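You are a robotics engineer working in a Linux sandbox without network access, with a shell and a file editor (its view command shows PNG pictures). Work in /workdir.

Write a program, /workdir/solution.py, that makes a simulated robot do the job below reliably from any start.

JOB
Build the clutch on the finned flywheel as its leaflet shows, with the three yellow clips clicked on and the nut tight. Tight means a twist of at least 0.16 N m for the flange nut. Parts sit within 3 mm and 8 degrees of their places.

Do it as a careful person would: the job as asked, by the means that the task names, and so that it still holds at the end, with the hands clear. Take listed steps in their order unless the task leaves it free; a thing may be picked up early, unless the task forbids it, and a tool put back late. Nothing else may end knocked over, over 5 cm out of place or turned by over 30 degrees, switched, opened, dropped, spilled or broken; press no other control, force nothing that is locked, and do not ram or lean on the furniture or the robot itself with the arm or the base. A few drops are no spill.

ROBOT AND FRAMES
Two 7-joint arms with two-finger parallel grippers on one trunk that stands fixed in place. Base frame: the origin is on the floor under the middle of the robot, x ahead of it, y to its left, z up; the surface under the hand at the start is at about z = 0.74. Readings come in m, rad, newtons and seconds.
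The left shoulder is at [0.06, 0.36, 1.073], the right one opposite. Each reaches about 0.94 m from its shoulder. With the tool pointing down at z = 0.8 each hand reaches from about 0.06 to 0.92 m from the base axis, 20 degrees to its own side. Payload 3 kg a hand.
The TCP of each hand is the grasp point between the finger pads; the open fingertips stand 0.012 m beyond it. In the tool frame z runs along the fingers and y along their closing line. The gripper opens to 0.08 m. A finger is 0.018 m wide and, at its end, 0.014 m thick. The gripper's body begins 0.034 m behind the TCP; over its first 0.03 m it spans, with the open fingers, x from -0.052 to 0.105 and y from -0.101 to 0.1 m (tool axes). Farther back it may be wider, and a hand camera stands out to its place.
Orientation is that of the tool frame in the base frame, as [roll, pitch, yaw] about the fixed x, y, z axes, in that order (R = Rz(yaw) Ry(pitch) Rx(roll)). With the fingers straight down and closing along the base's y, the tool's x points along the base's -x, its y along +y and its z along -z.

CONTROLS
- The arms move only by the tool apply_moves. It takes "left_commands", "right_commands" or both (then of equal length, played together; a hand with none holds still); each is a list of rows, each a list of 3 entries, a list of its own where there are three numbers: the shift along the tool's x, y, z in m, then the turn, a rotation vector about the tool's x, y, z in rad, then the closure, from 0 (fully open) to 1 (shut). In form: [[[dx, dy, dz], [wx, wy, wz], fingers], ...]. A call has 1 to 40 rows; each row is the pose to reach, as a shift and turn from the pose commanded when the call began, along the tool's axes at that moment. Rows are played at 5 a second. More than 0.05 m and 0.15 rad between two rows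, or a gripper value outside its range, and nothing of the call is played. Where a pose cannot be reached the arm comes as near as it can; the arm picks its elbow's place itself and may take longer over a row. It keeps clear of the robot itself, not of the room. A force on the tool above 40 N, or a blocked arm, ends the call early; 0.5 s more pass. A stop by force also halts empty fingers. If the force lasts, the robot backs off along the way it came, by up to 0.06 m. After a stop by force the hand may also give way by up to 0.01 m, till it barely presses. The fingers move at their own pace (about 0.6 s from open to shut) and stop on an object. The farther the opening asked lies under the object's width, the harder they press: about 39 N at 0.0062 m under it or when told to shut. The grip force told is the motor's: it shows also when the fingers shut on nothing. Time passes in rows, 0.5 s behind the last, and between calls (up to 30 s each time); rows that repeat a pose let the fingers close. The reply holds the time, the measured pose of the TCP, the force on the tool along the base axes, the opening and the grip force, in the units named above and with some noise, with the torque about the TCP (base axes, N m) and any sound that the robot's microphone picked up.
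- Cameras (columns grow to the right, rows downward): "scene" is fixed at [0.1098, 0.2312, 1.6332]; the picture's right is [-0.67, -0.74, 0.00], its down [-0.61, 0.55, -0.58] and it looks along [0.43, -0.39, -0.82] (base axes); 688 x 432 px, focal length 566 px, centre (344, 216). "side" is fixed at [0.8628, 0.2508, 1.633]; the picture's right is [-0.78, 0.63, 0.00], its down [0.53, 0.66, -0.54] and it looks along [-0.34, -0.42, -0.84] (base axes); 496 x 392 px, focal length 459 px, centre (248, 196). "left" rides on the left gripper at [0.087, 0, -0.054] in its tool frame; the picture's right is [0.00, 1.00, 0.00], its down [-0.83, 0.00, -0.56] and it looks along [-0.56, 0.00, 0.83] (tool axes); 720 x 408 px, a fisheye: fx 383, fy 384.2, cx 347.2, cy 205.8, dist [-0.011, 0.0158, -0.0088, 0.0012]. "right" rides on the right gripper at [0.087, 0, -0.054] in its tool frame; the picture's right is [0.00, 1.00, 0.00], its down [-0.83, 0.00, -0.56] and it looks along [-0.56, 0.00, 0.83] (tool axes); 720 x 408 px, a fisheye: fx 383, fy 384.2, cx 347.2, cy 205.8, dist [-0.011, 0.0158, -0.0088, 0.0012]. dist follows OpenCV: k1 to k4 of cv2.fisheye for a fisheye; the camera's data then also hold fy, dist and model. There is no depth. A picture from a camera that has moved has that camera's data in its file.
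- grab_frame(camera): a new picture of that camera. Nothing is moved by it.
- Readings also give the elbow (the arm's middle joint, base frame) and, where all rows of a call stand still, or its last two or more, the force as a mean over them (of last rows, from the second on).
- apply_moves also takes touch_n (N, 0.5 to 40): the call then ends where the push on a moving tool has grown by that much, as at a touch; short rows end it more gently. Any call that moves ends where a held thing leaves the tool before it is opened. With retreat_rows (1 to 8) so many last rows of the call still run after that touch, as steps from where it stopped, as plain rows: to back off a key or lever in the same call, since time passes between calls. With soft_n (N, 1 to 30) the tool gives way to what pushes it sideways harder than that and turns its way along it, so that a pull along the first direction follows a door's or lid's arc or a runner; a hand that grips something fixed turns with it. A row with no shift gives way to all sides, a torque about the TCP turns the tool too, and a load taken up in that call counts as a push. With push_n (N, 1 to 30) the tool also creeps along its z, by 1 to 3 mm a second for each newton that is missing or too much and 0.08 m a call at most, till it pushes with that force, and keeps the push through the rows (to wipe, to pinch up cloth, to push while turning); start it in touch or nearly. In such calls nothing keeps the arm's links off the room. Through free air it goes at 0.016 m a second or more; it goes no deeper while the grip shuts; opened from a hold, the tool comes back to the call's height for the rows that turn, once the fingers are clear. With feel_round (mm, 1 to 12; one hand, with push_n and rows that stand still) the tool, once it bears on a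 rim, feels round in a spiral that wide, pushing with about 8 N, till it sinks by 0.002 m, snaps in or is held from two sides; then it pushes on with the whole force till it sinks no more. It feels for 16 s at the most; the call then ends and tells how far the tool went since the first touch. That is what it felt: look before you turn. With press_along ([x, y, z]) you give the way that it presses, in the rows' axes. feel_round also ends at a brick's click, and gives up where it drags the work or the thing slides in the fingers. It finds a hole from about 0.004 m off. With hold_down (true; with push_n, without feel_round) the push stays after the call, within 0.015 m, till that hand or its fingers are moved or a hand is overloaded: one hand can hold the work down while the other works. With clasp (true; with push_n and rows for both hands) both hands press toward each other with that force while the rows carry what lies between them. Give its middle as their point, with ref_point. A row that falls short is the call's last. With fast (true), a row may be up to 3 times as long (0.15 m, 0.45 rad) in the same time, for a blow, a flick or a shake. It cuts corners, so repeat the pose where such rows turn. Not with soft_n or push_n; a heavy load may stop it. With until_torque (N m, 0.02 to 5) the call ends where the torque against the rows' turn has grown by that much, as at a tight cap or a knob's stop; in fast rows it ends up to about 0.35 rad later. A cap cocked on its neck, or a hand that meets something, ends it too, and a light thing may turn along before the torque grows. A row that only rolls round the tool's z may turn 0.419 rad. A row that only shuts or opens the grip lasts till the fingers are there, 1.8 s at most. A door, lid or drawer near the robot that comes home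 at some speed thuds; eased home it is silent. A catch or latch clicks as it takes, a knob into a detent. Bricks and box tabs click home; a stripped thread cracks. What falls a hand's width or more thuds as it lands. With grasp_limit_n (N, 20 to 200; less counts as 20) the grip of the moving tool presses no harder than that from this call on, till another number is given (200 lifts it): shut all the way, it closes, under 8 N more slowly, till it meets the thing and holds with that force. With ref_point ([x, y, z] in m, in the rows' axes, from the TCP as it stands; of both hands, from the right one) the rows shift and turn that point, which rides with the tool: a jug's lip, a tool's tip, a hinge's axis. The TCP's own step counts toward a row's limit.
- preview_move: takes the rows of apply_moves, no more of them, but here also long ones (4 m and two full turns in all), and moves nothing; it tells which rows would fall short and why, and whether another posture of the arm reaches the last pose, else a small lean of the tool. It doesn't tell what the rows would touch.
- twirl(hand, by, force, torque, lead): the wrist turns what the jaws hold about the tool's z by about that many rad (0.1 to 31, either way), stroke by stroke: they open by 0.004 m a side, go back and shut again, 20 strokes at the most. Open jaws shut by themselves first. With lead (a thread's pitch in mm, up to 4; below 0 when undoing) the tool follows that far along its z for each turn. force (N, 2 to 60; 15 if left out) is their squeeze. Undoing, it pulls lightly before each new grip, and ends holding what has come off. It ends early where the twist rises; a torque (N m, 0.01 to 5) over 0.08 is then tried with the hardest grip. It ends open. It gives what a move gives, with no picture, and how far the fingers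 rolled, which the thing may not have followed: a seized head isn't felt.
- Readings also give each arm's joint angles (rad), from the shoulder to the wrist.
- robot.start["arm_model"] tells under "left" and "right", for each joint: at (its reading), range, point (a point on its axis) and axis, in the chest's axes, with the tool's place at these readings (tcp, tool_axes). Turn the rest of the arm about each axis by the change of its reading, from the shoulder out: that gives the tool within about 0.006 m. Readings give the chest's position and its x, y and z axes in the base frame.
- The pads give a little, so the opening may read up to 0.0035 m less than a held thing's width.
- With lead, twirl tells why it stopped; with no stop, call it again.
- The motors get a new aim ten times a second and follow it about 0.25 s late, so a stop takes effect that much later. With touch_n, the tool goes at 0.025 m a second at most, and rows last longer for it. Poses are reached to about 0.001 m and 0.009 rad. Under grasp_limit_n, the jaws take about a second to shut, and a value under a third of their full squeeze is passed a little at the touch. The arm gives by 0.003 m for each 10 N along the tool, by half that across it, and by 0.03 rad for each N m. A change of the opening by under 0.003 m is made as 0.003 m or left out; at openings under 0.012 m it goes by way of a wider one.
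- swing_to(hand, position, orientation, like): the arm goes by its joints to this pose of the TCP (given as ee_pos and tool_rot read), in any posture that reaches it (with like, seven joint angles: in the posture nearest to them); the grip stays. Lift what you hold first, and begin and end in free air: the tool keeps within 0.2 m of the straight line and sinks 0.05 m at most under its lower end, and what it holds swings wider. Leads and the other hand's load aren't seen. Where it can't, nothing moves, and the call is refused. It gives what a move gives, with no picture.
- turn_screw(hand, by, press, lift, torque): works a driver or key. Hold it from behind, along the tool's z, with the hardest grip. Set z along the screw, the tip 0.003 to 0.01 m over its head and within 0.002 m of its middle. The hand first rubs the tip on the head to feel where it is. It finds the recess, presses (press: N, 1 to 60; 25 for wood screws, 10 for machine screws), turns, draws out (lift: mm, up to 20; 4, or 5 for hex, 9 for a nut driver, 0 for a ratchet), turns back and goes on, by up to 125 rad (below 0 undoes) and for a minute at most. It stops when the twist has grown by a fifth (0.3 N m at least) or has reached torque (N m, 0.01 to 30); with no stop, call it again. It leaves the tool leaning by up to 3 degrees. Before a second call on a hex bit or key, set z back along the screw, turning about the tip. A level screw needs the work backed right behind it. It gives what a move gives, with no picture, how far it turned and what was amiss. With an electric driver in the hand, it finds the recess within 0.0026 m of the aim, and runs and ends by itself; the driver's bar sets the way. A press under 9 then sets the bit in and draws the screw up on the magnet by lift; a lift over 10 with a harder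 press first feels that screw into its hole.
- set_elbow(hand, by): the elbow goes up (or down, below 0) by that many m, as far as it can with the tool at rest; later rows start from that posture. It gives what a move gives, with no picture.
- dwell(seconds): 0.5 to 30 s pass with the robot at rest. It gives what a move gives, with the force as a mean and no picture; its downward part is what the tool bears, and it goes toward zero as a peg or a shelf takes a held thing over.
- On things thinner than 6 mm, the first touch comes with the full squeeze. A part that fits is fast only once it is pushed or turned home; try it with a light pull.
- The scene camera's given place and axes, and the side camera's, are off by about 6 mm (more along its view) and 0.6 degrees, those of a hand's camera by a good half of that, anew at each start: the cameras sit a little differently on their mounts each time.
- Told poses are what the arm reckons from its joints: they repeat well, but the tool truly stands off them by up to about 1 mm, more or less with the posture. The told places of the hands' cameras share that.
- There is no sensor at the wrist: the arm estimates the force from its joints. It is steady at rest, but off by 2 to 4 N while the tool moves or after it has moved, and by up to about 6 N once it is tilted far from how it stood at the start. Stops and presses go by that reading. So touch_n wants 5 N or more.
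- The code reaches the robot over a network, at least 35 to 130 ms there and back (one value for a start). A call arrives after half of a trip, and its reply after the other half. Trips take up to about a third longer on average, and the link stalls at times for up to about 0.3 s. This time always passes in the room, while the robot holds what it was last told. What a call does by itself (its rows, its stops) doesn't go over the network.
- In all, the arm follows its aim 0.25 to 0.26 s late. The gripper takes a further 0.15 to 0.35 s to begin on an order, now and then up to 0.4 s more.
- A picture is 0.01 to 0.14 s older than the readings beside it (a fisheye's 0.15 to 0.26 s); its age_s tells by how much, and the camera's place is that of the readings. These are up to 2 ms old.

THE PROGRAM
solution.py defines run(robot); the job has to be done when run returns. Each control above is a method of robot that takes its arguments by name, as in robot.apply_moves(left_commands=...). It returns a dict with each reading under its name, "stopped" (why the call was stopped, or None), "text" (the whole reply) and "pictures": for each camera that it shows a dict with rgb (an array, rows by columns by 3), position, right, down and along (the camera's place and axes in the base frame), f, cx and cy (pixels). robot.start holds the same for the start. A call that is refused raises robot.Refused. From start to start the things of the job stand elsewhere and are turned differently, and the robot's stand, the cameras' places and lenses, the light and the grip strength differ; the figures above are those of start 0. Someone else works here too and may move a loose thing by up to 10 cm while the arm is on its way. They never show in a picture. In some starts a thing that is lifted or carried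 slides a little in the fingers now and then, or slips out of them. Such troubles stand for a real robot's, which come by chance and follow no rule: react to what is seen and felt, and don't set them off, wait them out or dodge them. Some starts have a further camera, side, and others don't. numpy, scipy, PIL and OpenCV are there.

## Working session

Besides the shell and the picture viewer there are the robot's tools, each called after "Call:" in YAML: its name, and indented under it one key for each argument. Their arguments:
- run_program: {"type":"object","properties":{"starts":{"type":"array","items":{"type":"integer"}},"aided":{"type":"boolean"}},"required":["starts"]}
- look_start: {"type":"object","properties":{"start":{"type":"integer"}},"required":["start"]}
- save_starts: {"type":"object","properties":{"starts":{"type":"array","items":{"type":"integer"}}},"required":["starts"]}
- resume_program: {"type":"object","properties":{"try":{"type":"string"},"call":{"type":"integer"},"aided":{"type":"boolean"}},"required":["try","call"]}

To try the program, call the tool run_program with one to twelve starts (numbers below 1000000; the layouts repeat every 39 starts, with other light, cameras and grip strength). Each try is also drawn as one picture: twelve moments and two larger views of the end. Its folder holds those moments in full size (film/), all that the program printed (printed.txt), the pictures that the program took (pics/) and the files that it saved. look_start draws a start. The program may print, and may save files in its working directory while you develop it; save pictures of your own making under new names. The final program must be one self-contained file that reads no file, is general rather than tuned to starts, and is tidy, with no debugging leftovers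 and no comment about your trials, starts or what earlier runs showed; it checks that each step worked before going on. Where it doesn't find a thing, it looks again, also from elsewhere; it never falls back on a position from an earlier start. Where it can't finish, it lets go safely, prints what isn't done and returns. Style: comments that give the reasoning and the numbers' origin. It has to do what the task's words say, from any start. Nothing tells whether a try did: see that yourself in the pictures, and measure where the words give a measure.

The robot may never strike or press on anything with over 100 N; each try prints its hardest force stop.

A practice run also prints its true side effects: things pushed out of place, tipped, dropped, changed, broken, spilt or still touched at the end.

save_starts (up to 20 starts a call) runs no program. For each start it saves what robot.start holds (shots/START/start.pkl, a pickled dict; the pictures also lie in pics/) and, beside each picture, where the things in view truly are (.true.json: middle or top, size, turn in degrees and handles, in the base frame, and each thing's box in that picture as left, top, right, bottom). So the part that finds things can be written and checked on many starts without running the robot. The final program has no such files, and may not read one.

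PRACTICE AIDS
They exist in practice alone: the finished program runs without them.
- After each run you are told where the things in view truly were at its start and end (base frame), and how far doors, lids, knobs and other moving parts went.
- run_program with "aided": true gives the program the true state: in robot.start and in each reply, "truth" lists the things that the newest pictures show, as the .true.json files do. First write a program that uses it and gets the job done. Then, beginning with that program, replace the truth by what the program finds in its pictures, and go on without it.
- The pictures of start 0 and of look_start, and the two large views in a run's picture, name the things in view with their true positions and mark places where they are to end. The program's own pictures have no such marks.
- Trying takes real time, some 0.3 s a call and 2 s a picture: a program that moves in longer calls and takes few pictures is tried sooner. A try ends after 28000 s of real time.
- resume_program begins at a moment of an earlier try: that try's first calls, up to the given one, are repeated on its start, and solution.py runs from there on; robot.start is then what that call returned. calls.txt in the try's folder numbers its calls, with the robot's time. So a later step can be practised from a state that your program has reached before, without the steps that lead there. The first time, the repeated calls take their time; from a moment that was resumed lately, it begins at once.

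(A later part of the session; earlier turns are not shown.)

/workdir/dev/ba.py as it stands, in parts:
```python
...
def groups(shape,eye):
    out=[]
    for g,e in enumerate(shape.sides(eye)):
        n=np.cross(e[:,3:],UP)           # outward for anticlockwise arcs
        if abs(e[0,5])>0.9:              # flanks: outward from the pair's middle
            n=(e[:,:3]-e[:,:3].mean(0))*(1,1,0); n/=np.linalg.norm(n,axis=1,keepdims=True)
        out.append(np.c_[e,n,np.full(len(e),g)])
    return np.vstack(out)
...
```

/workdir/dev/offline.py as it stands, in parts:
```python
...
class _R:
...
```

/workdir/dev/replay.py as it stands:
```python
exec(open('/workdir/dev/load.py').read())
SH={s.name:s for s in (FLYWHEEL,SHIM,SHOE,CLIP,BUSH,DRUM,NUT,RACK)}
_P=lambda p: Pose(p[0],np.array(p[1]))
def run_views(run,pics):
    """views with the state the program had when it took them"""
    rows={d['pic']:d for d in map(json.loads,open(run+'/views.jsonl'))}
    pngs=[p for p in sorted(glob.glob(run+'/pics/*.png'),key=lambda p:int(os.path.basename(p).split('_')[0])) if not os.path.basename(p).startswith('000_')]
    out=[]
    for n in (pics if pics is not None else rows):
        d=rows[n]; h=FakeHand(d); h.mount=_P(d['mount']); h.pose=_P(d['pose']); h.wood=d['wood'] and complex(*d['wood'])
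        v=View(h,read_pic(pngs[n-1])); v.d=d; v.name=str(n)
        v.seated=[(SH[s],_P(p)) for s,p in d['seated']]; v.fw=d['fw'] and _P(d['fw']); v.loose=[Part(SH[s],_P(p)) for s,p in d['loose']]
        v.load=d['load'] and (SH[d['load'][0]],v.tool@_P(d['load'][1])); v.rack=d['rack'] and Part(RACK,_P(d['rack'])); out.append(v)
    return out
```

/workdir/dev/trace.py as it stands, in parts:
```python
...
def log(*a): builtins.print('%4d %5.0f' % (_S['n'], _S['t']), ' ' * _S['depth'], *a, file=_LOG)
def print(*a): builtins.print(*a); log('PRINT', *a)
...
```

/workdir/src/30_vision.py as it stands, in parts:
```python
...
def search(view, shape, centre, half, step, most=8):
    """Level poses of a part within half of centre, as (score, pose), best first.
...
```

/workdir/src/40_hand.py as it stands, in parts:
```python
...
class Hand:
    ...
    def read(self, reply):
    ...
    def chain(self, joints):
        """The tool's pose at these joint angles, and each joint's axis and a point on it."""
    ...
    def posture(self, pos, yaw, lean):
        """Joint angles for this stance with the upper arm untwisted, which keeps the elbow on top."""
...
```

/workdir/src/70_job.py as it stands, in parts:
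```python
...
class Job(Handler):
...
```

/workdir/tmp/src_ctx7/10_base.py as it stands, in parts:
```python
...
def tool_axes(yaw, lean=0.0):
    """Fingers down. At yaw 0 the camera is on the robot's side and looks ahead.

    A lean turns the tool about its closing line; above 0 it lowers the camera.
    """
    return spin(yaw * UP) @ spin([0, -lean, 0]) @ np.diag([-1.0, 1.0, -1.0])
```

```bash
cd /workdir && sed -n 360,700p src/70_job.py; cat dev/build.sh dev/fal.sh dev/sum.sh; cat tmp/fall.py
```

```text
        self.find_fallen()
        flywheel = bench.flywheel
        by_nearness = sorted(self.hands, key=lambda h: apart(h.shoulder, flywheel.middle) - 0.1 * (h is self.worker))
        able = [hand for hand in by_nearness if can_work(bench, hand, flywheel.middle)]
        self.worker = hand = (able or by_nearness)[0]
        if not able or any(in_the_way(bench, part, self.hands) is flywheel for part in bench.loose):
            self.fetch(flywheel, flywheel.middle, self.suits_flywheel)
        self.use(hand)
        hand.set_jaws(WIDE)
        views = []
        for i, turn in enumerate((-0.7,) if hand in self.calibrated else (-0.7, -2.1, 0.7, 2.1)):
            yaw = hand.mid_yaw(flywheel.middle) - hand.out * turn
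            self.travel(hand, flywheel.middle + (0.1 + 0.04 * (i == 0)) * UP + 0.015 * heading(yaw), yaw)
            views.append(hand.look())
            if i == 0:
                self.locate_flywheel(views[0])
        if hand not in self.calibrated:
            flywheel.pose = calibrate(hand, views, flywheel.shape, flywheel.pose)
            if match(views, flywheel.shape, flywheel.pose) < 0.55:
                raise Trouble("the pictures of the flywheel do not agree")
            bench.level = flywheel.pose.pos[2]
            self.calibrated.append(hand)

    def suits_flywheel(self, flywheel):
        """A place that stays good even if the flywheel is set down 10 mm off."""
        return (can_work(self.bench, self.worker, flywheel.middle + (0.01, 0, 0))
                and not any(in_the_way(self.bench, part, self.hands) is flywheel for part in self.bench.loose))

    def fetch(self, part, near, suits):
        """Bring a part to where the working hand can take it upright, with either hand and leaning if need be."""
        self.fetches += 1
        if self.fetches % 12 == 0:
            raise Trouble("moving parts about does not help")
        for examined in (False, True):
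            options = grips(self.bench, part, self.hands, LEANS)
            if not options:
                raise Trouble(f"no hand can get at the {part.shape.name}")
            grip = min(options, key=lambda pair: pair[0] + 0.3 * (pair[1].hand is not self.worker))[1]
            if not examined:
                self.examine(part, grip)
        self.take(part, grip)
        self.put_down(grip.hand, near, suits)

    def mount(self, shape):
        """Get one more part of this kind onto the flywheel, or at least nearer to it."""
        bench, hand = self.bench, self.worker
        parts = [part for part in bench.loose if part.shape is shape]
        if bench.missing(shape):
            self.tip_flywheel()         # it may have fallen onto that
            raise Trouble(f"a {shape.name} was not to be seen on the table")
        part = min(parts, key=lambda p: (not straight_on(bench, p, hand), apart(p.middle, bench.flywheel.middle)))
        plan = straight_on(bench, part, hand)
        if plan:
            self.examine(part, plan[0])
            plan = straight_on(bench, part, hand)
        if not plan:
            other = in_the_way(bench, part, self.hands)
            if other is bench.flywheel:
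                return self.fetch(other, other.middle, self.suits_flywheel)
            if other:
                return self.fetch(other, self.staging(), lambda p: straight_on(bench, p, hand))
            return self.fetch(part, self.staging(), lambda p: straight_on(bench, p, hand))
        grip, seat = plan
        self.take(part, grip)
        bench.loose.remove(part)
        insert = {SHIM: self.drop_shim, SHOE: self.lower_shoe, CLIP: self.click_clip,
                  BUSH: self.lower_bush, DRUM: self.lower_drum, NUT: self.start_nut}[shape]
        self.bring_over(seat)
        for _ in range(3):
            if insert(self.line_up(seat)):
                self.release(hand, hand.opening + 8 * MM)
                bench.note(pending=(shape, seat))
                if not self.make_sure(shape, seat):
                    raise Trouble(f"the {shape.name} is not on its seat")
                return
        raise Trouble(f"the {shape.name} would not go on")

    def tip_flywheel(self):
        """Tip it over its rim, so that what lies loose on it slides off. Seated parts stay on their pins."""
        bench, hand, flywheel = self.bench, self.worker, self.bench.flywheel
        obstacles = bench.obstacles(flywheel)

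        def stance(grip, lean):
            pos, yaw, _ = grip.stance(flywheel)
            rim = flywheel.middle + DISC.radius * heading(yaw)
            return rim + tool_axes(yaw, lean) @ tool_axes(yaw).T @ (pos - rim), yaw, lean

        def rate(cost, grip):
            # What slides off lands 25 mm beyond the rim. It gets by best where no pivot pin stands.
            pos, yaw, lean = stance(grip, SLOPE)
            landing = flywheel.middle + (DISC.radius + 0.025) * heading(yaw)
            if not hand.reaches(pos, yaw, lean) or np.linalg.norm(bench.bare - landing, axis=1).min() > 0.02:
                return np.inf
            return (cost + effort(hand, obstacles, pos, yaw, lean, 0.012) + abs(wrap(yaw - flywheel.yaw - 1.7, TURN / 3))
                    + 100 * max(0.04 - np.linalg.norm((obstacles - landing)[:, :2], axis=1).min(), 0)
                    + sum(2 + 2 * np.cos(yaw - earlier) for earlier in self.tipped))

        cost, grip = min(((rate(*pair), pair[1]) for pair in grips(bench, flywheel, [hand], [0.0])),
                         key=lambda pair: pair[0], default=(np.inf, None))
        if cost == np.inf:
            return self.fetch(flywheel, self.staging(), self.suits_flywheel)
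        self.take(flywheel, grip)
        self.tipped.append(hand.yaw)
        self.go(hand, *stance(grip, 0.0), pace=0.005)
        for leans in (np.linspace(0, SLOPE, 11), np.linspace(SLOPE, 0, 16)):
            hand.follow([stance(grip, lean) for lean in leans])
            self.check(hand, stance(grip, leans[-1])[0])
        self.release(hand, grip.hold.opening)

    def measure_flywheel(self, view):
        flywheel, shape = self.bench.flywheel, self.bench.flywheel.shape
        start = Pose.flat(np.append(flywheel.middle[:2], self.bench.level), flywheel.yaw)
        flywheel.pose = fit([view], shape, start, spread(2, 0.2, 0, 0.03), (8, 5, 3, 2, 2))
        if match([view], shape, flywheel.pose) < 0.45:
            self.locate_flywheel(view)

    def aim(self, seat):
        """The TCP's place with the load on its seat, its place with the load 3 mm over the pin or stud, and the yaw."""
        load, target = self.worker.load, self.bench.flywheel.pose @ seat
        shape = load.part.shape
        yaw = seat_yaw(self.bench, shape, seat, load.grip)[1]
        if shape is SHOE:
            yaw += wrap(target.yaw - (Pose(axes=tool_axes(yaw)) @ load.held).yaw)
        goal = load.tcp_for(target.pos, yaw)
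        top = PIVOT_TOP if shape in (SHIM, SHOE, CLIP) else STUD_TOP
        return goal, np.append(goal[:2], self.bench.level + (top + 3) * MM + load.hang(0.0)), yaw

    def bring_over(self, seat):
        """Carry the load to beside the flywheel, see there whether it has slid, and go straight in to above its seat."""
        bench, hand = self.bench, self.worker
        shape, centre = hand.load.part.shape, bench.flywheel.middle
        middle = (bench.flywheel.pose @ seat)(shape.middle)
        outward = heading(bearing((middle if shape in (SHIM, SHOE, CLIP) else hand.pos) - centre))
        _, above, yaw = self.aim(seat)
        beside = self.carry(hand, above + (beside_flywheel(shape) - apart(middle, centre)) * outward + 2 * MM * UP, yaw)
        bench.pending = (shape, seat)       # should it slip out from here on, it may well land on its seat
        if beside:
            view = hand.look()
            self.measure_load(hand, view)
            self.measure_flywheel(view)
            _, above, yaw = self.aim(seat)
            self.rise(hand, above[2] + 4 * MM)
            self.go(hand, np.append(above[:2], hand.pos[2]), yaw, pace=0.012)
        else:
            self.travel(hand, above, yaw)

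    def line_up(self, seat):
        """Bring the load exactly over the pin or stud that it goes onto. Returns the TCP's place once it is seated.

        Part and flywheel are measured in the same picture, so that what is left of the camera's error cancels.
        """
        hand = self.worker
        self.rise(hand, self.aim(seat)[1][2])
        for _ in range(4):
            view = hand.look()
            self.measure_load(hand, view)
            self.measure_flywheel(view)
            goal, above, yaw = self.aim(seat)
            low = hand.pos[2] < above[2] + 6 * MM
            if low and apart(goal, hand.pos) < 0.4 * MM and abs(yaw - hand.yaw) < 0.012:
                break
            if not low or apart(goal, hand.pos) > 1.5 * MM or abs(yaw - hand.yaw) > 0.008:
                self.go(hand, np.append(goal[:2], max(hand.pos[2], above[2])), yaw)
            if not low:
                self.go(hand, above, pace=0.005, touch_n=8)
            hand.settle(above)
        return goal

    def lower(self, pos, pace=0.002, touch_n=6):
        """Go down to pos till something is felt; returns by how much the hand stays above it."""
        self.worker.move(np.append(self.worker.pos[:2], pos[2]), pace=pace, touch_n=touch_n)
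        self.check_load(self.worker)
        return self.worker.pos[2] - pos[2]

    def drop_shim(self, goal):
        # The fingertips stop 2 mm over the guide pins; the shim falls the rest of the way down its pivot.
        self.lower((self.bench.level + 33 * MM + TIP) * UP)
        return self.worker.pos[2] - goal[2] < (PIVOT_TOP - DISC_TOP - 1.5) * MM

    def lower_shoe(self, goal):
        # 2.5 mm above its seat the gripper's body is still 3 mm clear of the stud.
        # The pivot's chamfer guides it the last half millimetre, which takes some 6 N.
        return self.lower(goal + 2.5 * MM * UP, touch_n=13) < 3 * MM

    def click_clip(self, goal):
        hand, snaps = self.worker, self.worker.snaps
        # It meets its pin 3.5 mm above the seat, and snaps on at 25 N or less.
        if self.lower(goal, 0.001, 5) > 5 * MM:
            return False
        for force in (27, 30):
            if hand.snaps == snaps:
                hand.press(force, 14)
                hand.ease()
        return True

    def lower_bush(self, goal):
        hand = self.worker
        if self.lower(goal, 0.003, 10) > 26 * MM:
            return False
        hand.press(20, 10)
        hand.ease()
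        return True

    def lower_drum(self, goal):
        hand = self.worker
        # Its bore meets the bush 18 mm above the seat, and may be a push fit on it.
        if self.lower(goal, 0.003) > 21 * MM:
            return False
        hand.press(28, 16)
        hand.ease()
        return True

    def start_nut(self, goal):
        # The stud's tip enters it by 3 mm before the thread begins, 7.5 mm above the seat.
        if self.lower(goal, 0.001, 5) > 9.5 * MM:
            return False
        self.worker.roll(STROKE, LEAD * STROKE)
        return True

    def find_on_seat(self, shape, seat):
        """The pose, on the flywheel, of a part that is on its seat or up to 18 mm above it; else None."""
        view, flywheel = self.worker.look(), self.bench.flywheel
        self.measure_flywheel(view)
        behind, poses = (assembly(self.bench.seated), flywheel.pose), []
        for height in np.arange(0, 19, 2) * MM:
            pose = flywheel.pose @ seat.nudged(np.r_[height * UP, 0, 0, 0])
            if shape in (DRUM, NUT):
                pose = turn_to_match([view], shape, pose)
            poses.append(fit([view], shape, pose, spread(0.3, 2, 0.02, 0.05 * bool(shape.period)), behind=behind))
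        pose = max(poses, key=lambda p: match([view], shape, p, behind))
        if match([view], shape, pose, behind) > 0.6 and coloured(view, shape, pose):
            return flywheel.pose.inverse() @ pose

    def make_sure(self, shape, seat):
        """See that the part is home, else bring it home; then note it there."""
        bench, hand = self.bench, self.worker
        self.use(hand)
        for attempt in range(4):
            yaw = hand.mid_yaw(bench.flywheel.middle) + STROKE / 2 if shape is NUT else hand.yaw
            if attempt:
                yaw += 0.7 * np.sign(hand.mid_yaw(bench.flywheel.middle) - yaw)
            self.travel(hand, bench.flywheel.middle + 0.11 * UP + 0.015 * heading(yaw), yaw)
            found = self.find_on_seat(shape, seat)
            if not found and attempt:
                bench.note(pending=None)
                return False
            if not found:
                continue
            if shape is NUT:
                found = self.screw_down(found, seat)
            # A shim that hangs on its pin is taken down by the shoe.
            if shape in (SHIM, NUT) or found.pos[2] - seat.pos[2] < 2 * MM and found.tilt < 0.07:
                bench.note(seated=(shape, Pose.flat(np.append(found.pos[:2], seat.pos[2]), found.yaw)))
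                self.fetches = 0
                return True
            self.push_home(shape, found)
        raise Trouble(f"the {shape.name} does not go home")

    def push_home(self, shape, found):
        """Push with the fingertips on a part that stands proud of its seat."""
        bench, hand = self.bench, self.worker
        # Where the fingertips go, and how far apart: on the drum's web and the bush's shoulder, else shut on top.
        point, opening = {DRUM: ((0, 0, DRUM_WEB), 40), BUSH: ((0, 0, 12.5), 23), CLIP: ((0, 0, CLIP_TOP), 0),
                          SHOE: ((*27 * heading(0.7)[:2], SHOE_TOP), 0)}[shape]
        tips = (bench.flywheel.pose @ found)(np.array(point) * MM)
        yaw = bearing(bench.flywheel.middle - tips) if shape in (CLIP, SHOE) else hand.yaw + np.pi / 2
        hand.set_jaws(opening * MM)
        self.travel(hand, tips, hand.wound(yaw, tips))
        self.lower(tips + TIP * UP, 0.004)
        hand.press(28 if shape in (CLIP, DRUM) else 15, 14)
        hand.ease()
        self.release(hand, 30 * MM + opening * MM)

    def screw_down(self, nut, seat):
        """Turn the nut stroke by stroke till it is tight. Poses are on the flywheel."""
        bench, hand = self.bench, self.worker
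        hand.set_jaws(30 * MM)
        idle = []
        for _ in range(18):
            top_yaw, there = hand.mid_yaw(bench.flywheel.middle) + STROKE / 2, bench.flywheel.pose @ nut
            yaw = top_yaw + wrap(there.yaw + np.pi / 2 - top_yaw, TURN / 6)
            self.go(hand, there.pos + (5 * MM + TIP) * UP, yaw, pace=0.005)
            hand.set_jaws(0.0)
            if abs(hand.opening - 19 * MM) > 2 * MM:
                raise Trouble("the jaws did not meet the nut's flats")
            idle.append(hand.torque[2])
            if nut.pos[2] - seat.pos[2] > 2.5 * MM:
                hand.roll(STROKE, LEAD * STROKE)
            elif self.pull_tight(np.median(idle)):
                self.release(hand, 30 * MM)
                return nut
            hand.set_jaws(30 * MM)
            hand.roll(np.round((hand.yaw - top_yaw) / (TURN / 6)) * TURN / 6)
            nut = self.find_on_seat(NUT, seat)
            if not nut:
                raise Trouble("the nut is not to be seen on the stud")
        raise Trouble("the nut does not get tight")

    def pull_tight(self, idle):
        """One more stroke; True if it took enough twist. idle is what the torque reads with no load.

        The flywheel stands loose and turns along at 0.1 N m. Pushed onto the table with
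        15 N it holds about 0.4 N m, and its slipping then keeps the thread from harm.
        """
        hand = self.worker
        hand.roll(STROKE - 0.3, step=0.13, wait=6, push_n=15, until_torque=0.3)
        # After a long stroke the reading is off by up to 0.2 N m, after a short and slow one by 0.06.
        hand.roll(0.2, step=0.03, wait=6, push_n=15)
        twist = hand.torque[2] - idle
        hand.roll(-0.01)
        hand.ease()
        return twist > TIGHT + 0.08


def run(robot):
    job = Job(robot)
    try:
        job.build()
        print("The clutch is built.")
    except (Trouble, robot.Refused) as trouble:
        job.let_go()
        missing = [f"{len(seats) - job.bench.count_seated(shape)} x {shape.name}"
                   for shape, seats in SEATS.items() if job.bench.count_seated(shape) < len(seats)]
        print(f"Given up, as {trouble}. Not done: {', '.join(missing)}.")
    for hand in job.hands:
        try:
            job.park(hand)
        except (Trouble, robot.Refused) as trouble:
            print(f"While drawing back: {trouble}.")
#!/bin/bash
# build.sh extra.py ... : core + extras -> solution.py
cd /workdir; cat src/[1-8]*.py "$@" > solution.py; python3 -m py_compile solution.py
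#!/bin/bash
grep 'PRINT\|find_fallen\|study ->\|take \|locate -> .* clip\|locate -> False\|tip_fly\| load ' runs/$1/log.txt | sed 's/  */ /g; s/TRUTH-est /T/; s/ feel [01]//; s/locate -> /L /; s/study -> /S /' | cut -c1-${2:-120}
#!/bin/bash
# sum.sh run_dir : short story of a try
grep 'PRINT\|mount =\|lower ->\|find_on_seat\|fetch\|study ->\|tip_fly\|push_home\|carry -> False\|Traceback\|pull_tight ->' runs/$1/log.txt | sed 's/  */ /g; s/mount ======== /== /; s/find_on_seat -> //; s/TRUTH-est /T/' | cut -c1-${2:-120}


def _run(robot):
    import random
    global PATIENCE; PATIENCE = 14
    job = Job(robot); b = job.bench; job.prepare(); hand = job.worker; where = {}
    rnd = random.Random(int(b.flywheel.middle[0] * 1000))
    for n, shape in enumerate((BUSH, CLIP, rnd.choice([NUT, SHOE]), CLIP)):
        try:
            for part in [p for p in b.loose if p.shape is shape and not hasattr(p, 'done')]:
                opts = [g for c, g in grips(b, part, [hand], [0.3]) if g.hold.final or shape is SHOE]
                if opts: break
            else: continue
            part.done = 1; g = opts[0]
            if shape is SHOE and rnd.random() < 0.6: g = next((x for x in opts if x.hold.final), g)
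            job.examine(part, g); job.take(part, g)
            place = free_places(b, part, np.array([0.45 + 0.2 * (n % 2), (-0.25 + 0.25 * (n // 2)) * (1 if hand.side == 'right' else -1), 0.74]))[0]
            yaw = hand.wound(bearing(place - hand.shoulder) + 1.57 * hand.out * -1, place)
            job.carry(hand, place + 0.06 * UP, yaw, 0.0) or job.travel(hand, place + 0.1 * UP, yaw, 0.0)
            lean = rnd.choice([-1.05, -1.15])
            hand.move(place + (0.045 + 0.01 * rnd.random()) * UP, yaw, lean)
            hand.set_jaws(g.hold.opening + 0.01); hand.load = None
            hand.move(place + 0.12 * UP, yaw, 0.0); hand.look()
            t = min([t for t in _S['truth'] if shape.name in t['name']], key=lambda t: apart(t['centre'], place), default=None)
            print('dropped', shape.name, t and (t['centre'], t['tilt']))
            part.pose = Pose(place - shape.middle); where.setdefault(shape, []).append(place)
        except Trouble as e:
            print('exp trouble', e); job.let_go()
    # only right the parts; do not mount them
    ready = False
    for shape in (SHOE, CLIP, BUSH, NUT):
        for k in range(14):
            try:
                if not ready: job.prepare(); ready = True
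                parts = [p for p in b.loose if p.shape is shape]
                if len(parts) < KIT[shape]: print('MISSING', shape.name)
                todo = [p for p in parts if not hasattr(p, 'ok') and (p.fallen or hasattr(p, 'moved') or any(apart(p.middle, w) < 0.07 for w in where.get(shape, [])))]
                if not todo: break
                part = todo[0]; plan = straight_on(b, part, hand)
                if plan:
                    job.examine(part, plan[0]); plan = straight_on(b, part, hand)
                if plan: part.ok = 1; print('upright', shape.name, _tr(shape, part.pose)); continue
                other = in_the_way(b, part, job.hands); part.moved = 1; job.fetches = 0
                if other is b.flywheel: job.fetch(other, other.middle, job.suits_flywheel)
                else: job.fetch(other or part, job.staging(), lambda p: straight_on(b, p, hand))
            except Trouble as e:
                print('Setback', e); b.mishaps += [job.attempt] * bool(job.attempt); job.let_go(); ready, job.attempt = False, None
                PATIENCE -= 1
                if PATIENCE < 8: return
```

```bash
cd /workdir && cat dev/trace.py; cat dev/offline.py; ls runs | tail -12; df -h . | tail -1; du -sh runs
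```

```text
# ---- development tracing ----
import json, functools, time, traceback, builtins
np.set_printoptions(suppress=True, linewidth=250)
_LOG = open('log.txt', 'w', buffering=1); _VIEWS = open('views.jsonl', 'w', buffering=1)
_S = dict(depth=0, n=0, pic=0, t=0, truth=[], known={}, job=None)
def log(*a): builtins.print('%4d %5.0f' % (_S['n'], _S['t']), ' ' * _S['depth'], *a, file=_LOG)
def print(*a): builtins.print(*a); log('PRINT', *a)
def mm(v): return np.round(np.array(v) * 1000, 1)
def ps(p): return '%s y%.1f t%.2f' % (mm(p.pos - [0, 0, 0.74]), np.degrees(p.yaw), p.tilt)
_KNOWN = ('hardest press', 't:', 'left_', 'right_', 'chest', 'left joints', 'right joints', 'stops so far', 'truth')
class _Robot:
    def __init__(s, r): s.r = r; s.start = r.start; s.Refused = r.Refused
    def __getattr__(s, k):
        def call(**kw):
            rep = getattr(s.r, k)(**kw); _S['n'] += 1; _S['t'] = rep.get('t', _S['t'])
            if k == 'grab_frame':
                _S['pic'] += 1; _S['truth'] = rep.get('truth', [])
                for t in _S['truth']:
                    old = _S['known'].setdefault(t['name'], [])
                    if not any(np.linalg.norm(np.array(o) - t['centre']) < 0.004 for o in old):
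                        old.append(t['centre'])
                        if _S['pic'] > 12 and t['centre'][2] < 0.775 + 0.03 * ('flywheel' in t['name']): log('   truth new', t['name'], t['centre'], t['yaw'], t['tilt'])
            elif k != 'dwell':
                side = 'left' if 'left_commands' in kw or kw.get('hand') == 'left' else 'right'
                opts = {a: b for a, b in kw.items() if 'commands' not in a} if k != 'swing_to' else 'swing'
                extra = [l[:110] for l in rep['text'].split('\n') if not l.startswith(_KNOWN)]
                log('.', side[0], mm(np.array(rep[side + '_ee_pos']) - [0, 0, 0.74]), 'o%.1f' % (1000 * rep[side + '_opening']), 'F', rep[side + '_contact_force'], 'Tz', rep[side + '_torque'][2], 'e%d' % (1000 * rep[side + '_elbow'][1]), opts or '', extra or '')
            return rep
        return call
def _wrap(cls, name, before=None, after=None):
    f = getattr(cls, name)
    @functools.wraps(f)
    def g(*a, **k):
        if before: log(name, before(*a, **k))
        _S['depth'] += 1
        try: r = f(*a, **k)
        finally: _S['depth'] -= 1
        if after: log(name + ' ->', after(r, *a, **k))
        return r
    setattr(cls, name, g)
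_match = match
def match(views, shape, pose, behind=None):
    _S['m'] = m = _match(views, shape, pose, behind); return m
def _tr(shape, p):
    c = [t for t in _S['truth'] if shape.name in t['name']]
    if not c: return ''
    mid = p(shape.middle + [0, 0, shape.height / 2]); t = min(c, key=lambda t: np.linalg.norm(t['centre'] - mid))
    return 'TRUTH-est %s tilt %s' % (mm(t['centre'] - mid).round(0), t['tilt'])
def _look(r, h):
    j = _S['job']; b = j.bench; P = lambda p: (p.pos.tolist(), p.axes.tolist())
    _VIEWS.write(json.dumps(dict(pic=_S['pic'], call=_S['n'], side=h.side, opening=h.opening, pose=P(h.pose), mount=P(h.mount), told=P(h.told_mount), wood=h.wood and (h.wood.real, h.wood.imag), level=b.level,
        fw=b.flywheel and P(b.flywheel.pose), seated=[(s.name, P(p)) for s, p in b.seated], pending=b.pending and (b.pending[0].name, P(b.pending[1])), loose=[(p.shape.name, P(p.pose)) for p in b.loose], rack=b.rack and P(b.rack.pose), load=h.load and (h.load.part.shape.name, P(h.load.held)), truth=_S['truth'])) + '\n')
    return 'pic %d yaw %.2f lean %.2f elbow %s' % (_S['pic'], h.yaw, h.lean, h.elbow.round(2))
_g = lambda g, part: '%s %s %s yaw %.2f lean %.2f feel %d' % (part.shape.name, ps(part.pose), g.hand.side, g.stance(part)[1], g.lean, g.hold.feel)
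_wrap(Hand, 'look', None, _look)
_wrap(Handler, 'survey', lambda j: '', lambda r, j: 'fw %s; ' % ps(j.bench.flywheel.pose) + '; '.join('%s %s' % (p.shape.name, mm(p.middle[:2]).round()) for p in j.bench.loose))
_wrap(Bench, 'map_out', None, lambda r, b, v: np.savez('map.npz', fixtures=b.fixtures, bare=b.bare))
_wrap(Handler, 'look_at_shims', None, lambda r, j: ps(j.bench.rack.pose))
_wrap(Bench, 'find_rest', None, lambda r, b, v, s: '%s m%.2f %s' % (ps(r), match(v, SHIM, r), _tr(SHIM, r)))
_wrap(Handler, 'locate', None, lambda r, j, v, p, *a: '%s %s %s m%.2f %s' % (r, p.shape.name, ps(p.pose), _S['m'], _tr(p.shape, p.pose)))
_wrap(Handler, 'examine', lambda j, p, g: _g(g, p))
_wrap(Handler, 'take', lambda j, p, g: _g(g, p))
_wrap(Handler, 'put_down', lambda j, h, *a: h.load.part.shape.name)
_ml = Handler.measure_load
def _measure_load(j, h, v):
    import copy; w = copy.copy(v); w.clear = v.clear.copy(); l = h.load; sh = l.part.shape; old = l.held
    try: _ml(j, h, v)
    finally: log('load', sh.name, mm(l.held(sh.middle)), 'shift', mm(l.held(sh.middle) - old(sh.middle)), 'tilt %.2f m%.2f' % ((v.tool @ l.held).tilt, _match([w], sh, v.tool @ l.held)), _tr(sh, v.tool @ l.held))
Handler.measure_load = _measure_load
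_wrap(Job, 'prepare', lambda j: '', lambda r, j: '%s fw %s m%.2f mount %s' % (j.worker.side, ps(j.bench.flywheel.pose), _S['m'], mm(j.worker.mount.pos - j.worker.told_mount.pos)))
_wrap(Handler, 'study', lambda j, p: '%s %s' % (p.shape.name, ps(p.pose)), lambda r, j, p: '%s %s m%.2f %s' % (r, ps(p.pose), _S['m'], _tr(p.shape, p.pose)))
_faw = find_any_way
def find_any_way(views, shape, spot):
    r = _faw(views, shape, spot); log('  any_way', mm(spot[:2]), ps(r[0]), 'merit %.2f m%.2f' % (r[1], _match(views, shape, r[0]))); _S['m'] = r[1]; return r
_wrap(Handler, 'carry', None, lambda r, *a: r)
_wrap(Handler, 'find_fallen', lambda j: 'spots %s' % ([mm(x[:2]).round().tolist() for x in j.bench.spots]))
_wrap(Job, 'tip_flywheel', lambda j: '')
_wrap(Job, 'push_home', lambda j, s, f: s.name)
_wrap(Job, 'fetch', lambda j, p, *a: p.shape.name)
_wrap(Job, 'mount', lambda j, s: '======== ' + s.name)
_wrap(Job, 'measure_flywheel', None, lambda r, j, *a: '%s m%.2f' % (ps(j.bench.flywheel.pose), _S['m']))
_wrap(Job, 'line_up', lambda j, s: '', lambda r, j, s: 'goal %s off %s' % (mm(r - [0, 0, 0.74]), mm(j.worker.pos - r)))
_wrap(Job, 'lower', None, lambda r, *a, **k: mm(r))
_wrap(Job, 'find_on_seat', None, lambda r, j, sh, seat: '%s %s m%.2f %s' % (sh.name, r and '%s y%.1f t%.2f' % (mm(r.pos - seat.pos), np.degrees(r.yaw - seat.yaw), r.tilt), _S['m'], r and _tr(sh, j.bench.flywheel.pose @ r)))
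_wrap(Job, 'pull_tight', lambda j, i: i, lambda r, *a: r)
_wrap(Job, 'make_sure', lambda j, s, seat: s.name)
_init = Job.__init__
def _jinit(j, robot): _init(j, robot); _S['job'] = j
Job.__init__ = _jinit
_run = run
def run(robot):
    try: _run(_Robot(robot))
    except Exception: log(traceback.format_exc()); builtins.print(traceback.format_exc()[-600:])
exec(open('/workdir/dev/replay.py').read())
class _R:
    Refused=RuntimeError
    def __init__(s): s.start=pickle.load(open('/workdir/shots/0/start.pkl','rb'))
def job_at(run,pic):
    v=run_views('runs/'+run,[pic])[0]; d=v.d; job=Job(_R()); b=job.bench
    b.level=d['level']; b.seated=v.seated; b.flywheel=Part(assembly(b.seated),v.fw); b.loose=v.loose; b.rack=v.rack
    z=np.load('runs/%s/map.npz'%run); b.fixtures,b.bare=z['fixtures'],z['bare']; job.worker=job.hands[d['side']=='right']
    return job,v
def pic_at(run,call):
    return min(d['pic'] for d in map(json.loads,open('runs/%s/views.jsonl'%run)) if d['call']>=call)
033_start58
033_start74
034_start39
034_start40
034_start46
034_start48
035_start40
036_start40
037_start44
037_start46
038_start41
038_start44
/dev/vda        252G  3.8G   78G   5% /
2.2G	runs
```

```bash
cd /workdir && grep -n "leant\|blocked" runs/038_start41/*.txt | head; grep -n "did not get" runs/038_start41/log.txt | head
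```

```text
runs/038_start41/log.txt:91:  92   117   . r [ 607.1 -340.2   66.1] o13.0 F [1.0, -1.3, -1.8] Tz 0.05 e-429  ['the right forearm leant on something, up to 14 N', 'stopped in row 19 (right hand): the arm was blocked (forearm on something outside); the commanded pose is now ']
runs/038_start41/log.txt:94:  93   121    . r [522.8 -73.8  40.7] o13.0 F [0.2, -1.4, -2.7] Tz -0.12 e-209  ['the right forearm leant on something, up to 14 N']
92:  92   117  PRINT exp trouble the right hand did not get where it was sent
```

```bash
cd /workdir && sed -n 70,96p runs/038_start41/log.txt | cut -c1-200; python3 - <<'E'
import pickle, numpy as np
s=pickle.load(open('shots/0/start.pkl','rb'))
np.set_printoptions(suppress=True,precision=3)
for k,v in s['arm_model']['right'].items(): print(k, np.array(v))
E
```

```text
  74    91  . r [ 451.  -269.7   47.8] o20.3 F [1.1, -1.2, -0.9] Tz -0.18 e-135  ['stopped in row 11 (right hand): the force on the tool passed its limit at 59 N (the readings are from after th']
  75    92  . r [ 450.5 -269.8   47.9] o46.3 F [0.9, -0.2, -1.3] Tz -0.23 e-135  
  76    95  . r [ 450.  -269.9  120.1] o46.3 F [-0.9, -1.1, -1.3] Tz -0.09 e-338  
  78    96      truth new bronze bush [0.449, -0.267, 0.753] 1.0 101
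  78    96  look -> pic 22 yaw 1.80 lean 0.00 elbow [ 0.14 -0.34  1.39]
  78    96  PRINT dropped bush ([0.449, -0.267, 0.753], 101)
  78    96  examine clip [ 552.3 -479.1    0. ] y-0.0 t0.00 right yaw -1.57 lean 0.30 feel 0
  79   102   . r [ 553.  -455.7   96.9] o46.3 F [1.1, 0.4, -0.9] Tz -0.17 e-383 swing 
  81   103   look -> pic 23 yaw -1.58 lean 0.30 elbow [ 0.23 -0.38  1.35]
  81   103   locate -> True clip [ 550.2 -479.9    0. ] y0.0 t0.00 m1.00 TRUTH-est [-0. -0. -0.] tilt 0
  81   103  take clip [ 550.2 -479.9    0. ] y0.0 t0.00 right yaw -1.57 lean 0.30 feel 0
  82   104   . r [ 553.  -455.5   97. ] o24.2 F [1.1, 0.3, -0.8] Tz -0.16 e-383  
  83   105   . r [ 549.8 -471.7   45.7] o24.2 F [0.2, 0.0, -2.6] Tz -0.02 e-390  
  85   106   look -> pic 24 yaw -1.57 lean 0.30 elbow [ 0.27 -0.39  1.32]
  86   107   . r [ 550.7 -475.5   38.4] o24.2 F [-0.3, -0.1, -1.5] Tz 0.12 e-389  
  87   109   . r [ 550.2 -482.5   16.1] o24.2 F [0.5, -0.3, -1.0] Tz -0.02 e-367 {'touch_n': 8} 
  88   110   . r [ 550.2 -482.3   16.3] o13.0 F [0.2, -0.5, -1.1] Tz -0.03 e-367  
  89   112   . r [ 550.2 -477.4   31.5] o13.0 F [-1.1, -0.3, -2.2] Tz -0.21 e-349  
  91   113       truth new pivot clip [0.55, -0.475, 0.76] -126.0 0
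  91   113   look -> pic 25 yaw -1.57 lean 0.30 elbow [ 0.28 -0.35  1.31]
  91   113   load clip [ 6.6 -0.  14.7] shift [ 0.4 -0.  -0.4] tilt 0.03 m1.00 TRUTH-est [-0.  0.  0.] tilt 0
  92   117   . r [ 607.1 -340.2   66.1] o13.0 F [1.0, -1.3, -1.8] Tz 0.05 e-429  ['the right forearm leant on something, up to 14 N', 'stopped in row 19 (right hand): the arm was blocked (forearm on s
  92   117  PRINT exp trouble the right hand did not get where it was sent
  92   117  put_down clip
  93   121    . r [522.8 -73.8  40.7] o13.0 F [0.2, -1.4, -2.7] Tz -0.12 e-209  ['the right forearm leant on something, up to 14 N']
  93   121   carry -> True
  94   123   . r [521.2 -71.1  16.5] o13.0 F [0.9, -0.2, 0.9] Tz -0.04 e-167 {'touch_n': 6} 
at [ 0.076 -0.22   0.077  2.274  0.019  1.087  0.142]
range [[-2.862  2.862]
 [-1.728  1.728]
 [-2.862  2.862]
 [ 0.105  3.037]
 [-2.862  2.862]
 [-0.576  3.124]
 [-3.648  2.077]]
point [[ 0.06  -0.36   0.   ]
 [ 0.06  -0.36   0.   ]
 [-0.009 -0.365  0.308]
 [ 0.071 -0.353  0.326]
 [ 0.445 -0.297  0.221]
 [ 0.445 -0.297  0.221]
 [ 0.532 -0.285  0.114]]
axis [[ 0.     0.     1.   ]
 [-0.076  0.997  0.   ]
 [-0.217 -0.017  0.976]
 [-0.151  0.988 -0.017]
 [ 0.876  0.126 -0.465]
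 [-0.142  0.99   0.   ]
 [ 0.     0.    -1.   ]]
slides [False False False False False False False]
tcp [ 0.532 -0.285  0.014]
tool_axes [[-1. -0. -0.]
 [-0.  1.  0.]
 [ 0.  0. -1.]]
```

View /workdir/start0/pics/000_scene.png

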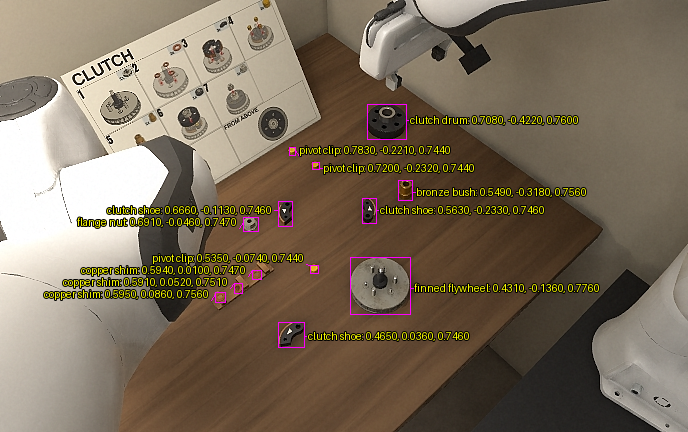

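```bash
cd /workdir && ls runs/034_start39; head -c 1500 runs/034_start39/calls.txt; echo; sed -n 60,64p runs/034_start39/calls.txt | cut -c1-600
```

```text
calls.txt
film
film.png
log.txt
map.npz
pics
printed.txt
solution.py
views.jsonl
1 2.2 s swing_to
2 3.3 s apply_moves
3 6.1 s swing_to
4 7.1 s dwell
5 7.2 s grab_frame
6 8.8 s swing_to
7 9.8 s dwell
8 9.9 s grab_frame
9 11.4 s swing_to
10 12.5 s dwell
11 12.6 s grab_frame
12 14.4 s swing_to
13 15.5 s dwell
14 15.5 s grab_frame
15 19.0 s swing_to
16 20.1 s apply_moves
17 21.2 s swing_to
18 22.2 s dwell
19 22.3 s grab_frame
20 23.9 s swing_to
21 24.9 s dwell
22 25.0 s grab_frame
23 26.6 s swing_to
24 27.6 s dwell
25 27.7 s grab_frame
26 29.4 s swing_to
27 30.5 s dwell
28 30.6 s grab_frame
29 31.9 s swing_to
30 33.0 s dwell
31 33.1 s grab_frame
32 35.0 s swing_to
33 36.1 s dwell
34 36.2 s grab_frame
35 37.8 s swing_to
36 38.8 s dwell
37 38.9 s grab_frame
38 40.3 s swing_to
39 41.4 s dwell
40 41.4 s grab_frame
41 50.8 s swing_to
42 51.9 s dwell
43 52.0 s grab_frame
44 52.9 s swing_to
45 54.0 s dwell
46 54.0 s grab_frame
47 57.4 s apply_moves
48 59.5 s swing_to
49 60.6 s dwell
50 60.7 s grab_frame
51 63.5 s swing_to
52 64.5 s dwell
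53 64.6 s grab_frame
54 69.1 s swing_to
55 70.1 s dwell
56 70.2 s grab_frame
57 72.9 s swing_to
58 74.0 s dwell
59 74.0 s grab_frame
60 77.5 s swing_to
61 78.5 s dwell
62 78.6 s grab_frame
63 80.4 s apply_moves
64 81.6 s apply_moves
65 82.7 s dwell
66 82.7 s grab_frame
67 83.5 s apply_moves
68 85.1 s apply_moves
69 87.4 s apply_moves
70 88.7 s apply_moves
71 90.1 s apply_moves
72 91.2 s dwell
73 91.2 s grab_frame
74 92.8 s apply_moves
75 97.3 s swing_to
76 98.4 s dwell
77 98.5 s grab_frame
78 99.4 s apply_moves
79 101.8 s apply_move
60 77.5 s swing_to
61 78.5 s dwell
62 78.6 s grab_frame
63 80.4 s apply_moves
64 81.6 s apply_moves
```

```bash
cd /workdir && cat dev/replay.py | head -40; cat > tmp/elb.py <<'E'
import re,glob,sys
exec(open('/workdir/dev/offline.py').read())
job=Job(_R())
def ik(h,j,pos,yaw,lean,w=np.ones(7),n=3):
    j=j.copy()
    for _ in range(n):
        tool,axes,pts=h.chain(j)
        miss=np.r_[pos-tool.pos,Rotation.from_matrix(tool_axes(yaw,lean)@tool.axes.T).as_rotvec()]
        J=np.c_[np.cross(axes,tool.pos-pts),axes].T*w
        j+=w*np.linalg.lstsq(J,miss,rcond=0.001)[0]
    return j
def elbow(h,j): return h.chain(j)[2][3]
rows=[]
for f in sorted(glob.glob('runs/03[3-8]*/log.txt')):
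    L=open(f).read().split('\n'); 
    for i,l in enumerate(L):
        if 'carry -> True' in l or ('leant' in l and 'blocked' in l):
            mv=lambda l: re.search(r'\. ([lr]) \[([^\]]*)\].* e(-?\d+)',l)
            k=i if mv(l) else i-1
            end=mv(L[k]); 
            kk=k-1
            while not mv(L[kk]): kk-=1
            st=mv(L[kk])
            a=k
            while 'look ->' not in L[a]: a-=1
            b=i
            while b<len(L)-1 and 'look ->' not in L[b]: b+=1
            if b-i>3 or k-a>6: continue
            g=lambda l:[float(x) for x in re.search(r'yaw (\S+) lean (\S+)',l).groups()]
            h=job.hands[end.group(1)=='r']
            P=lambda m:np.array(m.group(2).split(),float)/1000+[0,0,0.74]
            p0,p1=P(st),P(end); (y0,l0),(y1,l1)=g(L[a]),g(L[b]); e0,e1=int(st.group(3))/1000,int(end.group(3))/1000
            j=h.posture(p0,y0,l0); best=None
            c=[]
            for t in np.linspace(-0.8,0.8,33):
                jj=j.copy(); jj[2]=t; jj=ik(h,jj,p0,y0,l0,np.array([1,1,0,1,1,1,1.]),6); c.append((abs(elbow(h,jj)[1]-e0),t,jj))
            j=min(c,key=lambda x:x[0])[2]
            for s in np.linspace(0,1,25): j=ik(h,j,p0+s*(p1-p0),y0+s*(y1-y0),l0+s*(l1-l0),n=2)
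            print(f[5:17],h.side[0],(p0[:2]*1000).round(),(p1[:2]*1000).round(),'dyaw %.2f'%(y1-y0),'e0 %d e1 %d pred %d nominal %d %d'%(e0*1000,e1*1000,elbow(h,j)[1]*1000,elbow(h,h.posture(p0,y0,l0))[1]*1000,elbow(h,h.posture(p1,y1,l1))[1]*1000))
E
python3 tmp/elb.py | head -70
```

```text
exec(open('/workdir/dev/load.py').read())
SH={s.name:s for s in (FLYWHEEL,SHIM,SHOE,CLIP,BUSH,DRUM,NUT,RACK)}
_P=lambda p: Pose(p[0],np.array(p[1]))
def run_views(run,pics):
    """views with the state the program had when it took them"""
    rows={d['pic']:d for d in map(json.loads,open(run+'/views.jsonl'))}
    pngs=[p for p in sorted(glob.glob(run+'/pics/*.png'),key=lambda p:int(os.path.basename(p).split('_')[0])) if not os.path.basename(p).startswith('000_')]
    out=[]
    for n in (pics if pics is not None else rows):
        d=rows[n]; h=FakeHand(d); h.mount=_P(d['mount']); h.pose=_P(d['pose']); h.wood=d['wood'] and complex(*d['wood'])
        v=View(h,read_pic(pngs[n-1])); v.d=d; v.name=str(n)
        v.seated=[(SH[s],_P(p)) for s,p in d['seated']]; v.fw=d['fw'] and _P(d['fw']); v.loose=[Part(SH[s],_P(p)) for s,p in d['loose']]
        v.load=d['load'] and (SH[d['load'][0]],v.tool@_P(d['load'][1])); v.rack=d['rack'] and Part(RACK,_P(d['rack'])); out.append(v)
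    return out
034_start39/ r [594.  87.] [ 386. -190.] dyaw 0.86 e0 -174 e1 -311 pred -309 nominal -172 -297
034_start39/ r [ 545. -121.] [ 497. -149.] dyaw 3.48 e0 -254 e1 -373 pred -379 nominal -256 -276
034_start39/ r [ 562. -236.] [356. -89.] dyaw -1.43 e0 -306 e1 -243 pred -243 nominal -306 -261
034_start39/ r [468.  38.] [ 426. -224.] dyaw -1.76 e0 -191 e1 -278 pred -273 nominal -190 -310
034_start39/ r [ 668. -108.] [510. -95.] dyaw -0.36 e0 -254 e1 -249 pred -248 nominal -253 -256
034_start39/ r [ 721. -230.] [ 387. -188.] dyaw 0.60 e0 -305 e1 -308 pred -308 nominal -304 -296
034_start39/ r [ 782. -220.] [ 498. -147.] dyaw 2.96 e0 -301 e1 -364 pred -362 nominal -301 -276
034_start39/ r [ 548. -317.] [ 471. -197.] dyaw 0.55 e0 -339 e1 -321 pred -322 nominal -342 -313
034_start39/ r [ 708. -420.] [ 503. -208.] dyaw 1.77 e0 -381 e1 -345 pred -345 nominal -384 -315
034_start39/ r [690. -45.] [ 501. -110.] dyaw 2.89 e0 -227 e1 -352 pred -343 nominal -227 -273
034_start40/ r [594.  -6.] [624. -43.] dyaw -4.25 e0 -216 e1 -118 pred -120 nominal -211 -230
034_start40/ r [596.  56.] [ 548. -190.] dyaw -0.53 e0 -190 e1 -282 pred -281 nominal -185 -292
034_start40/ r [596.  86.] [ 649. -130.] dyaw 3.14 e0 -172 e1 -362 pred -361 nominal -172 -266
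034_start40/ r [658. 132.] [499. -97.] dyaw -1.03 e0 -155 e1 -232 pred -230 nominal -155 -257
034_start40/ r [470. -83.] [ 592. -218.] dyaw 0.80 e0 -246 e1 -326 pred -323 nominal -246 -303
034_start40/ r [467. -81.] [651. -76.] dyaw 4.21 e0 -240 e1 -364 pred -366 nominal -240 -244
034_start40/ r [ 511. -180.] [547. -72.] dyaw -1.31 e0 -282 e1 -211 pred -208 nominal -281 -244
034_start40/ r [478. -97.] [ 546. -189.] dyaw 1.30 e0 -249 e1 -333 pred -328 nominal -246 -292
034_start40/ r [ 479. -110.] [ 546. -189.] dyaw 1.30 e0 -250 e1 -328 pred -328 nominal -251 -292
034_start40/ r [ 479. -110.] [ 548. -189.] dyaw 1.30 e0 -247 e1 -329 pred -320 nominal -251 -292
034_start40/ r [ 481. -110.] [ 546. -188.] dyaw 1.30 e0 -249 e1 -326 pred -328 nominal -251 -292
034_start40/ r [ 481. -110.] [ 546. -188.] dyaw 1.30 e0 -252 e1 -331 pred -328 nominal -251 -292
034_start40/ r [ 480. -111.] [ 546. -189.] dyaw 1.30 e0 -249 e1 -330 pred -329 nominal -251 -292
034_start40/ r [ 481. -110.] [ 546. -188.] dyaw 1.30 e0 -251 e1 -328 pred -328 nominal -251 -292
034_start40/ r [ 480. -110.] [ 546. -189.] dyaw 1.30 e0 -250 e1 -330 pred -328 nominal -251 -292
034_start40/ r [ 480. -111.] [ 548. -187.] dyaw 1.30 e0 -250 e1 -327 pred -328 nominal -251 -291
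034_start40/ r [ 481. -110.] [ 546. -189.] dyaw 1.31 e0 -251 e1 -329 pred -329 nominal -251 -292
034_start40/ r [ 480. -110.] [ 546. -188.] dyaw 1.30 e0 -249 e1 -327 pred -328 nominal -251 -292
034_start46/ r [687. -87.] [687. -88.] dyaw 0.15 e0 -251 e1 -259 pred -260 nominal -245 -248
034_start46/ r [681. -81.] [687. -89.] dyaw 0.15 e0 -249 e1 -257 pred -260 nominal -242 -248
034_start46/ r [595.  39.] [ 568. -105.] dyaw -0.38 e0 -192 e1 -242 pred -244 nominal -192 -257
034_start46/ r [596.  85.] [ 644. -206.] dyaw 0.15 e0 -178 e1 -304 pred -305 nominal -173 -297
034_start46/ r [717.  34.] [655. -46.] dyaw -0.31 e0 -197 e1 -229 pred -222 nominal -195 -231
034_start46/ r [613. 118.] [ 548. -156.] dyaw -1.08 e0 -163 e1 -250 pred -245 nominal -160 -279
034_start46/ r [ 529. -195.] [ 698. -193.] dyaw -2.32 e0 -290 e1 -222 pred -217 nominal -289 -292
034_start46/ r [ 630. -238.] [689. -89.] dyaw 2.50 e0 -312 e1 -329 pred -324 nominal -307 -248
034_start46/ r [ 550. -277.] [ 572. -106.] dyaw -0.64 e0 -323 e1 -236 pred -241 nominal -324 -257
034_start46/ r [ 455. -259.] [ 645. -197.] dyaw 1.46 e0 -315 e1 -348 pred -343 nominal -315 -294
034_start46/ r [ 532. -113.] [ 562. -119.] dyaw 0.38 e0 -257 e1 -284 pred -283 nominal -258 -275
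034_start46/ r [ 691. -358.] [ 658. -229.] dyaw 0.26 e0 -360 e1 -323 pred -323 nominal -359 -312
034_start46/ r [481.  -2.] [578. -83.] dyaw 2.46 e0 -208 e1 -330 pred -321 nominal -207 -257
034_start48/ r [645.  40.] [670. -11.] dyaw -0.78 e0 -191 e1 -195 pred -194 nominal -192 -216
034_start48/ r [645.  85.] [ 704. -127.] dyaw 1.32 e0 -173 e1 -301 pred -300 nominal -174 -264
034_start48/ r [498. -29.] [632. -50.] dyaw -0.82 e0 -218 e1 -210 pred -208 nominal -218 -234
034_start48/ r [577. 113.] [ 753. -143.] dyaw 0.23 e0 -163 e1 -278 pred -272 nominal -160 -270
034_start48/ r [ 810. -299.] [675. -10.] dyaw -0.81 e0 -333 e1 -197 pred -199 nominal -334 -216
034_start48/ r [ 513. -249.] [ 704. -126.] dyaw 1.54 e0 -314 e1 -313 pred -312 nominal -311 -264
034_start48/ r [ 751. -312.] [ 731. -136.] dyaw 0.42 e0 -339 e1 -286 pred -286 nominal -340 -272
034_start48/ r [ 600. -371.] [ 688. -154.] dyaw 0.45 e0 -362 e1 -298 pred -299 nominal -364 -282
034_start48/ r [ 629. -104.] [658. -90.] dyaw 3.11 e0 -252 e1 -349 pred -345 nominal -251 -255
035_start40/ r [ 471. -102.] [ 546. -188.] dyaw 1.30 e0 -247 e1 -329 pred -328 nominal -247 -292
035_start40/ r [768. -73.] [ 649. -129.] dyaw 3.14 e0 -239 e1 -362 pred -362 nominal -239 -265
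036_start40/ r [481. -90.] [ 513. -102.] dyaw -1.67 e0 -252 e1 -240 pred -241 nominal -249 -273
036_start40/ r [ 471. -264.] [ 517. -209.] dyaw 0.24 e0 -322 e1 -317 pred -318 nominal -322 -314
036_start40/ r [ 774. -212.] [ 651. -158.] dyaw 3.06 e0 -297 e1 -378 pred -377 nominal -297 -282
```

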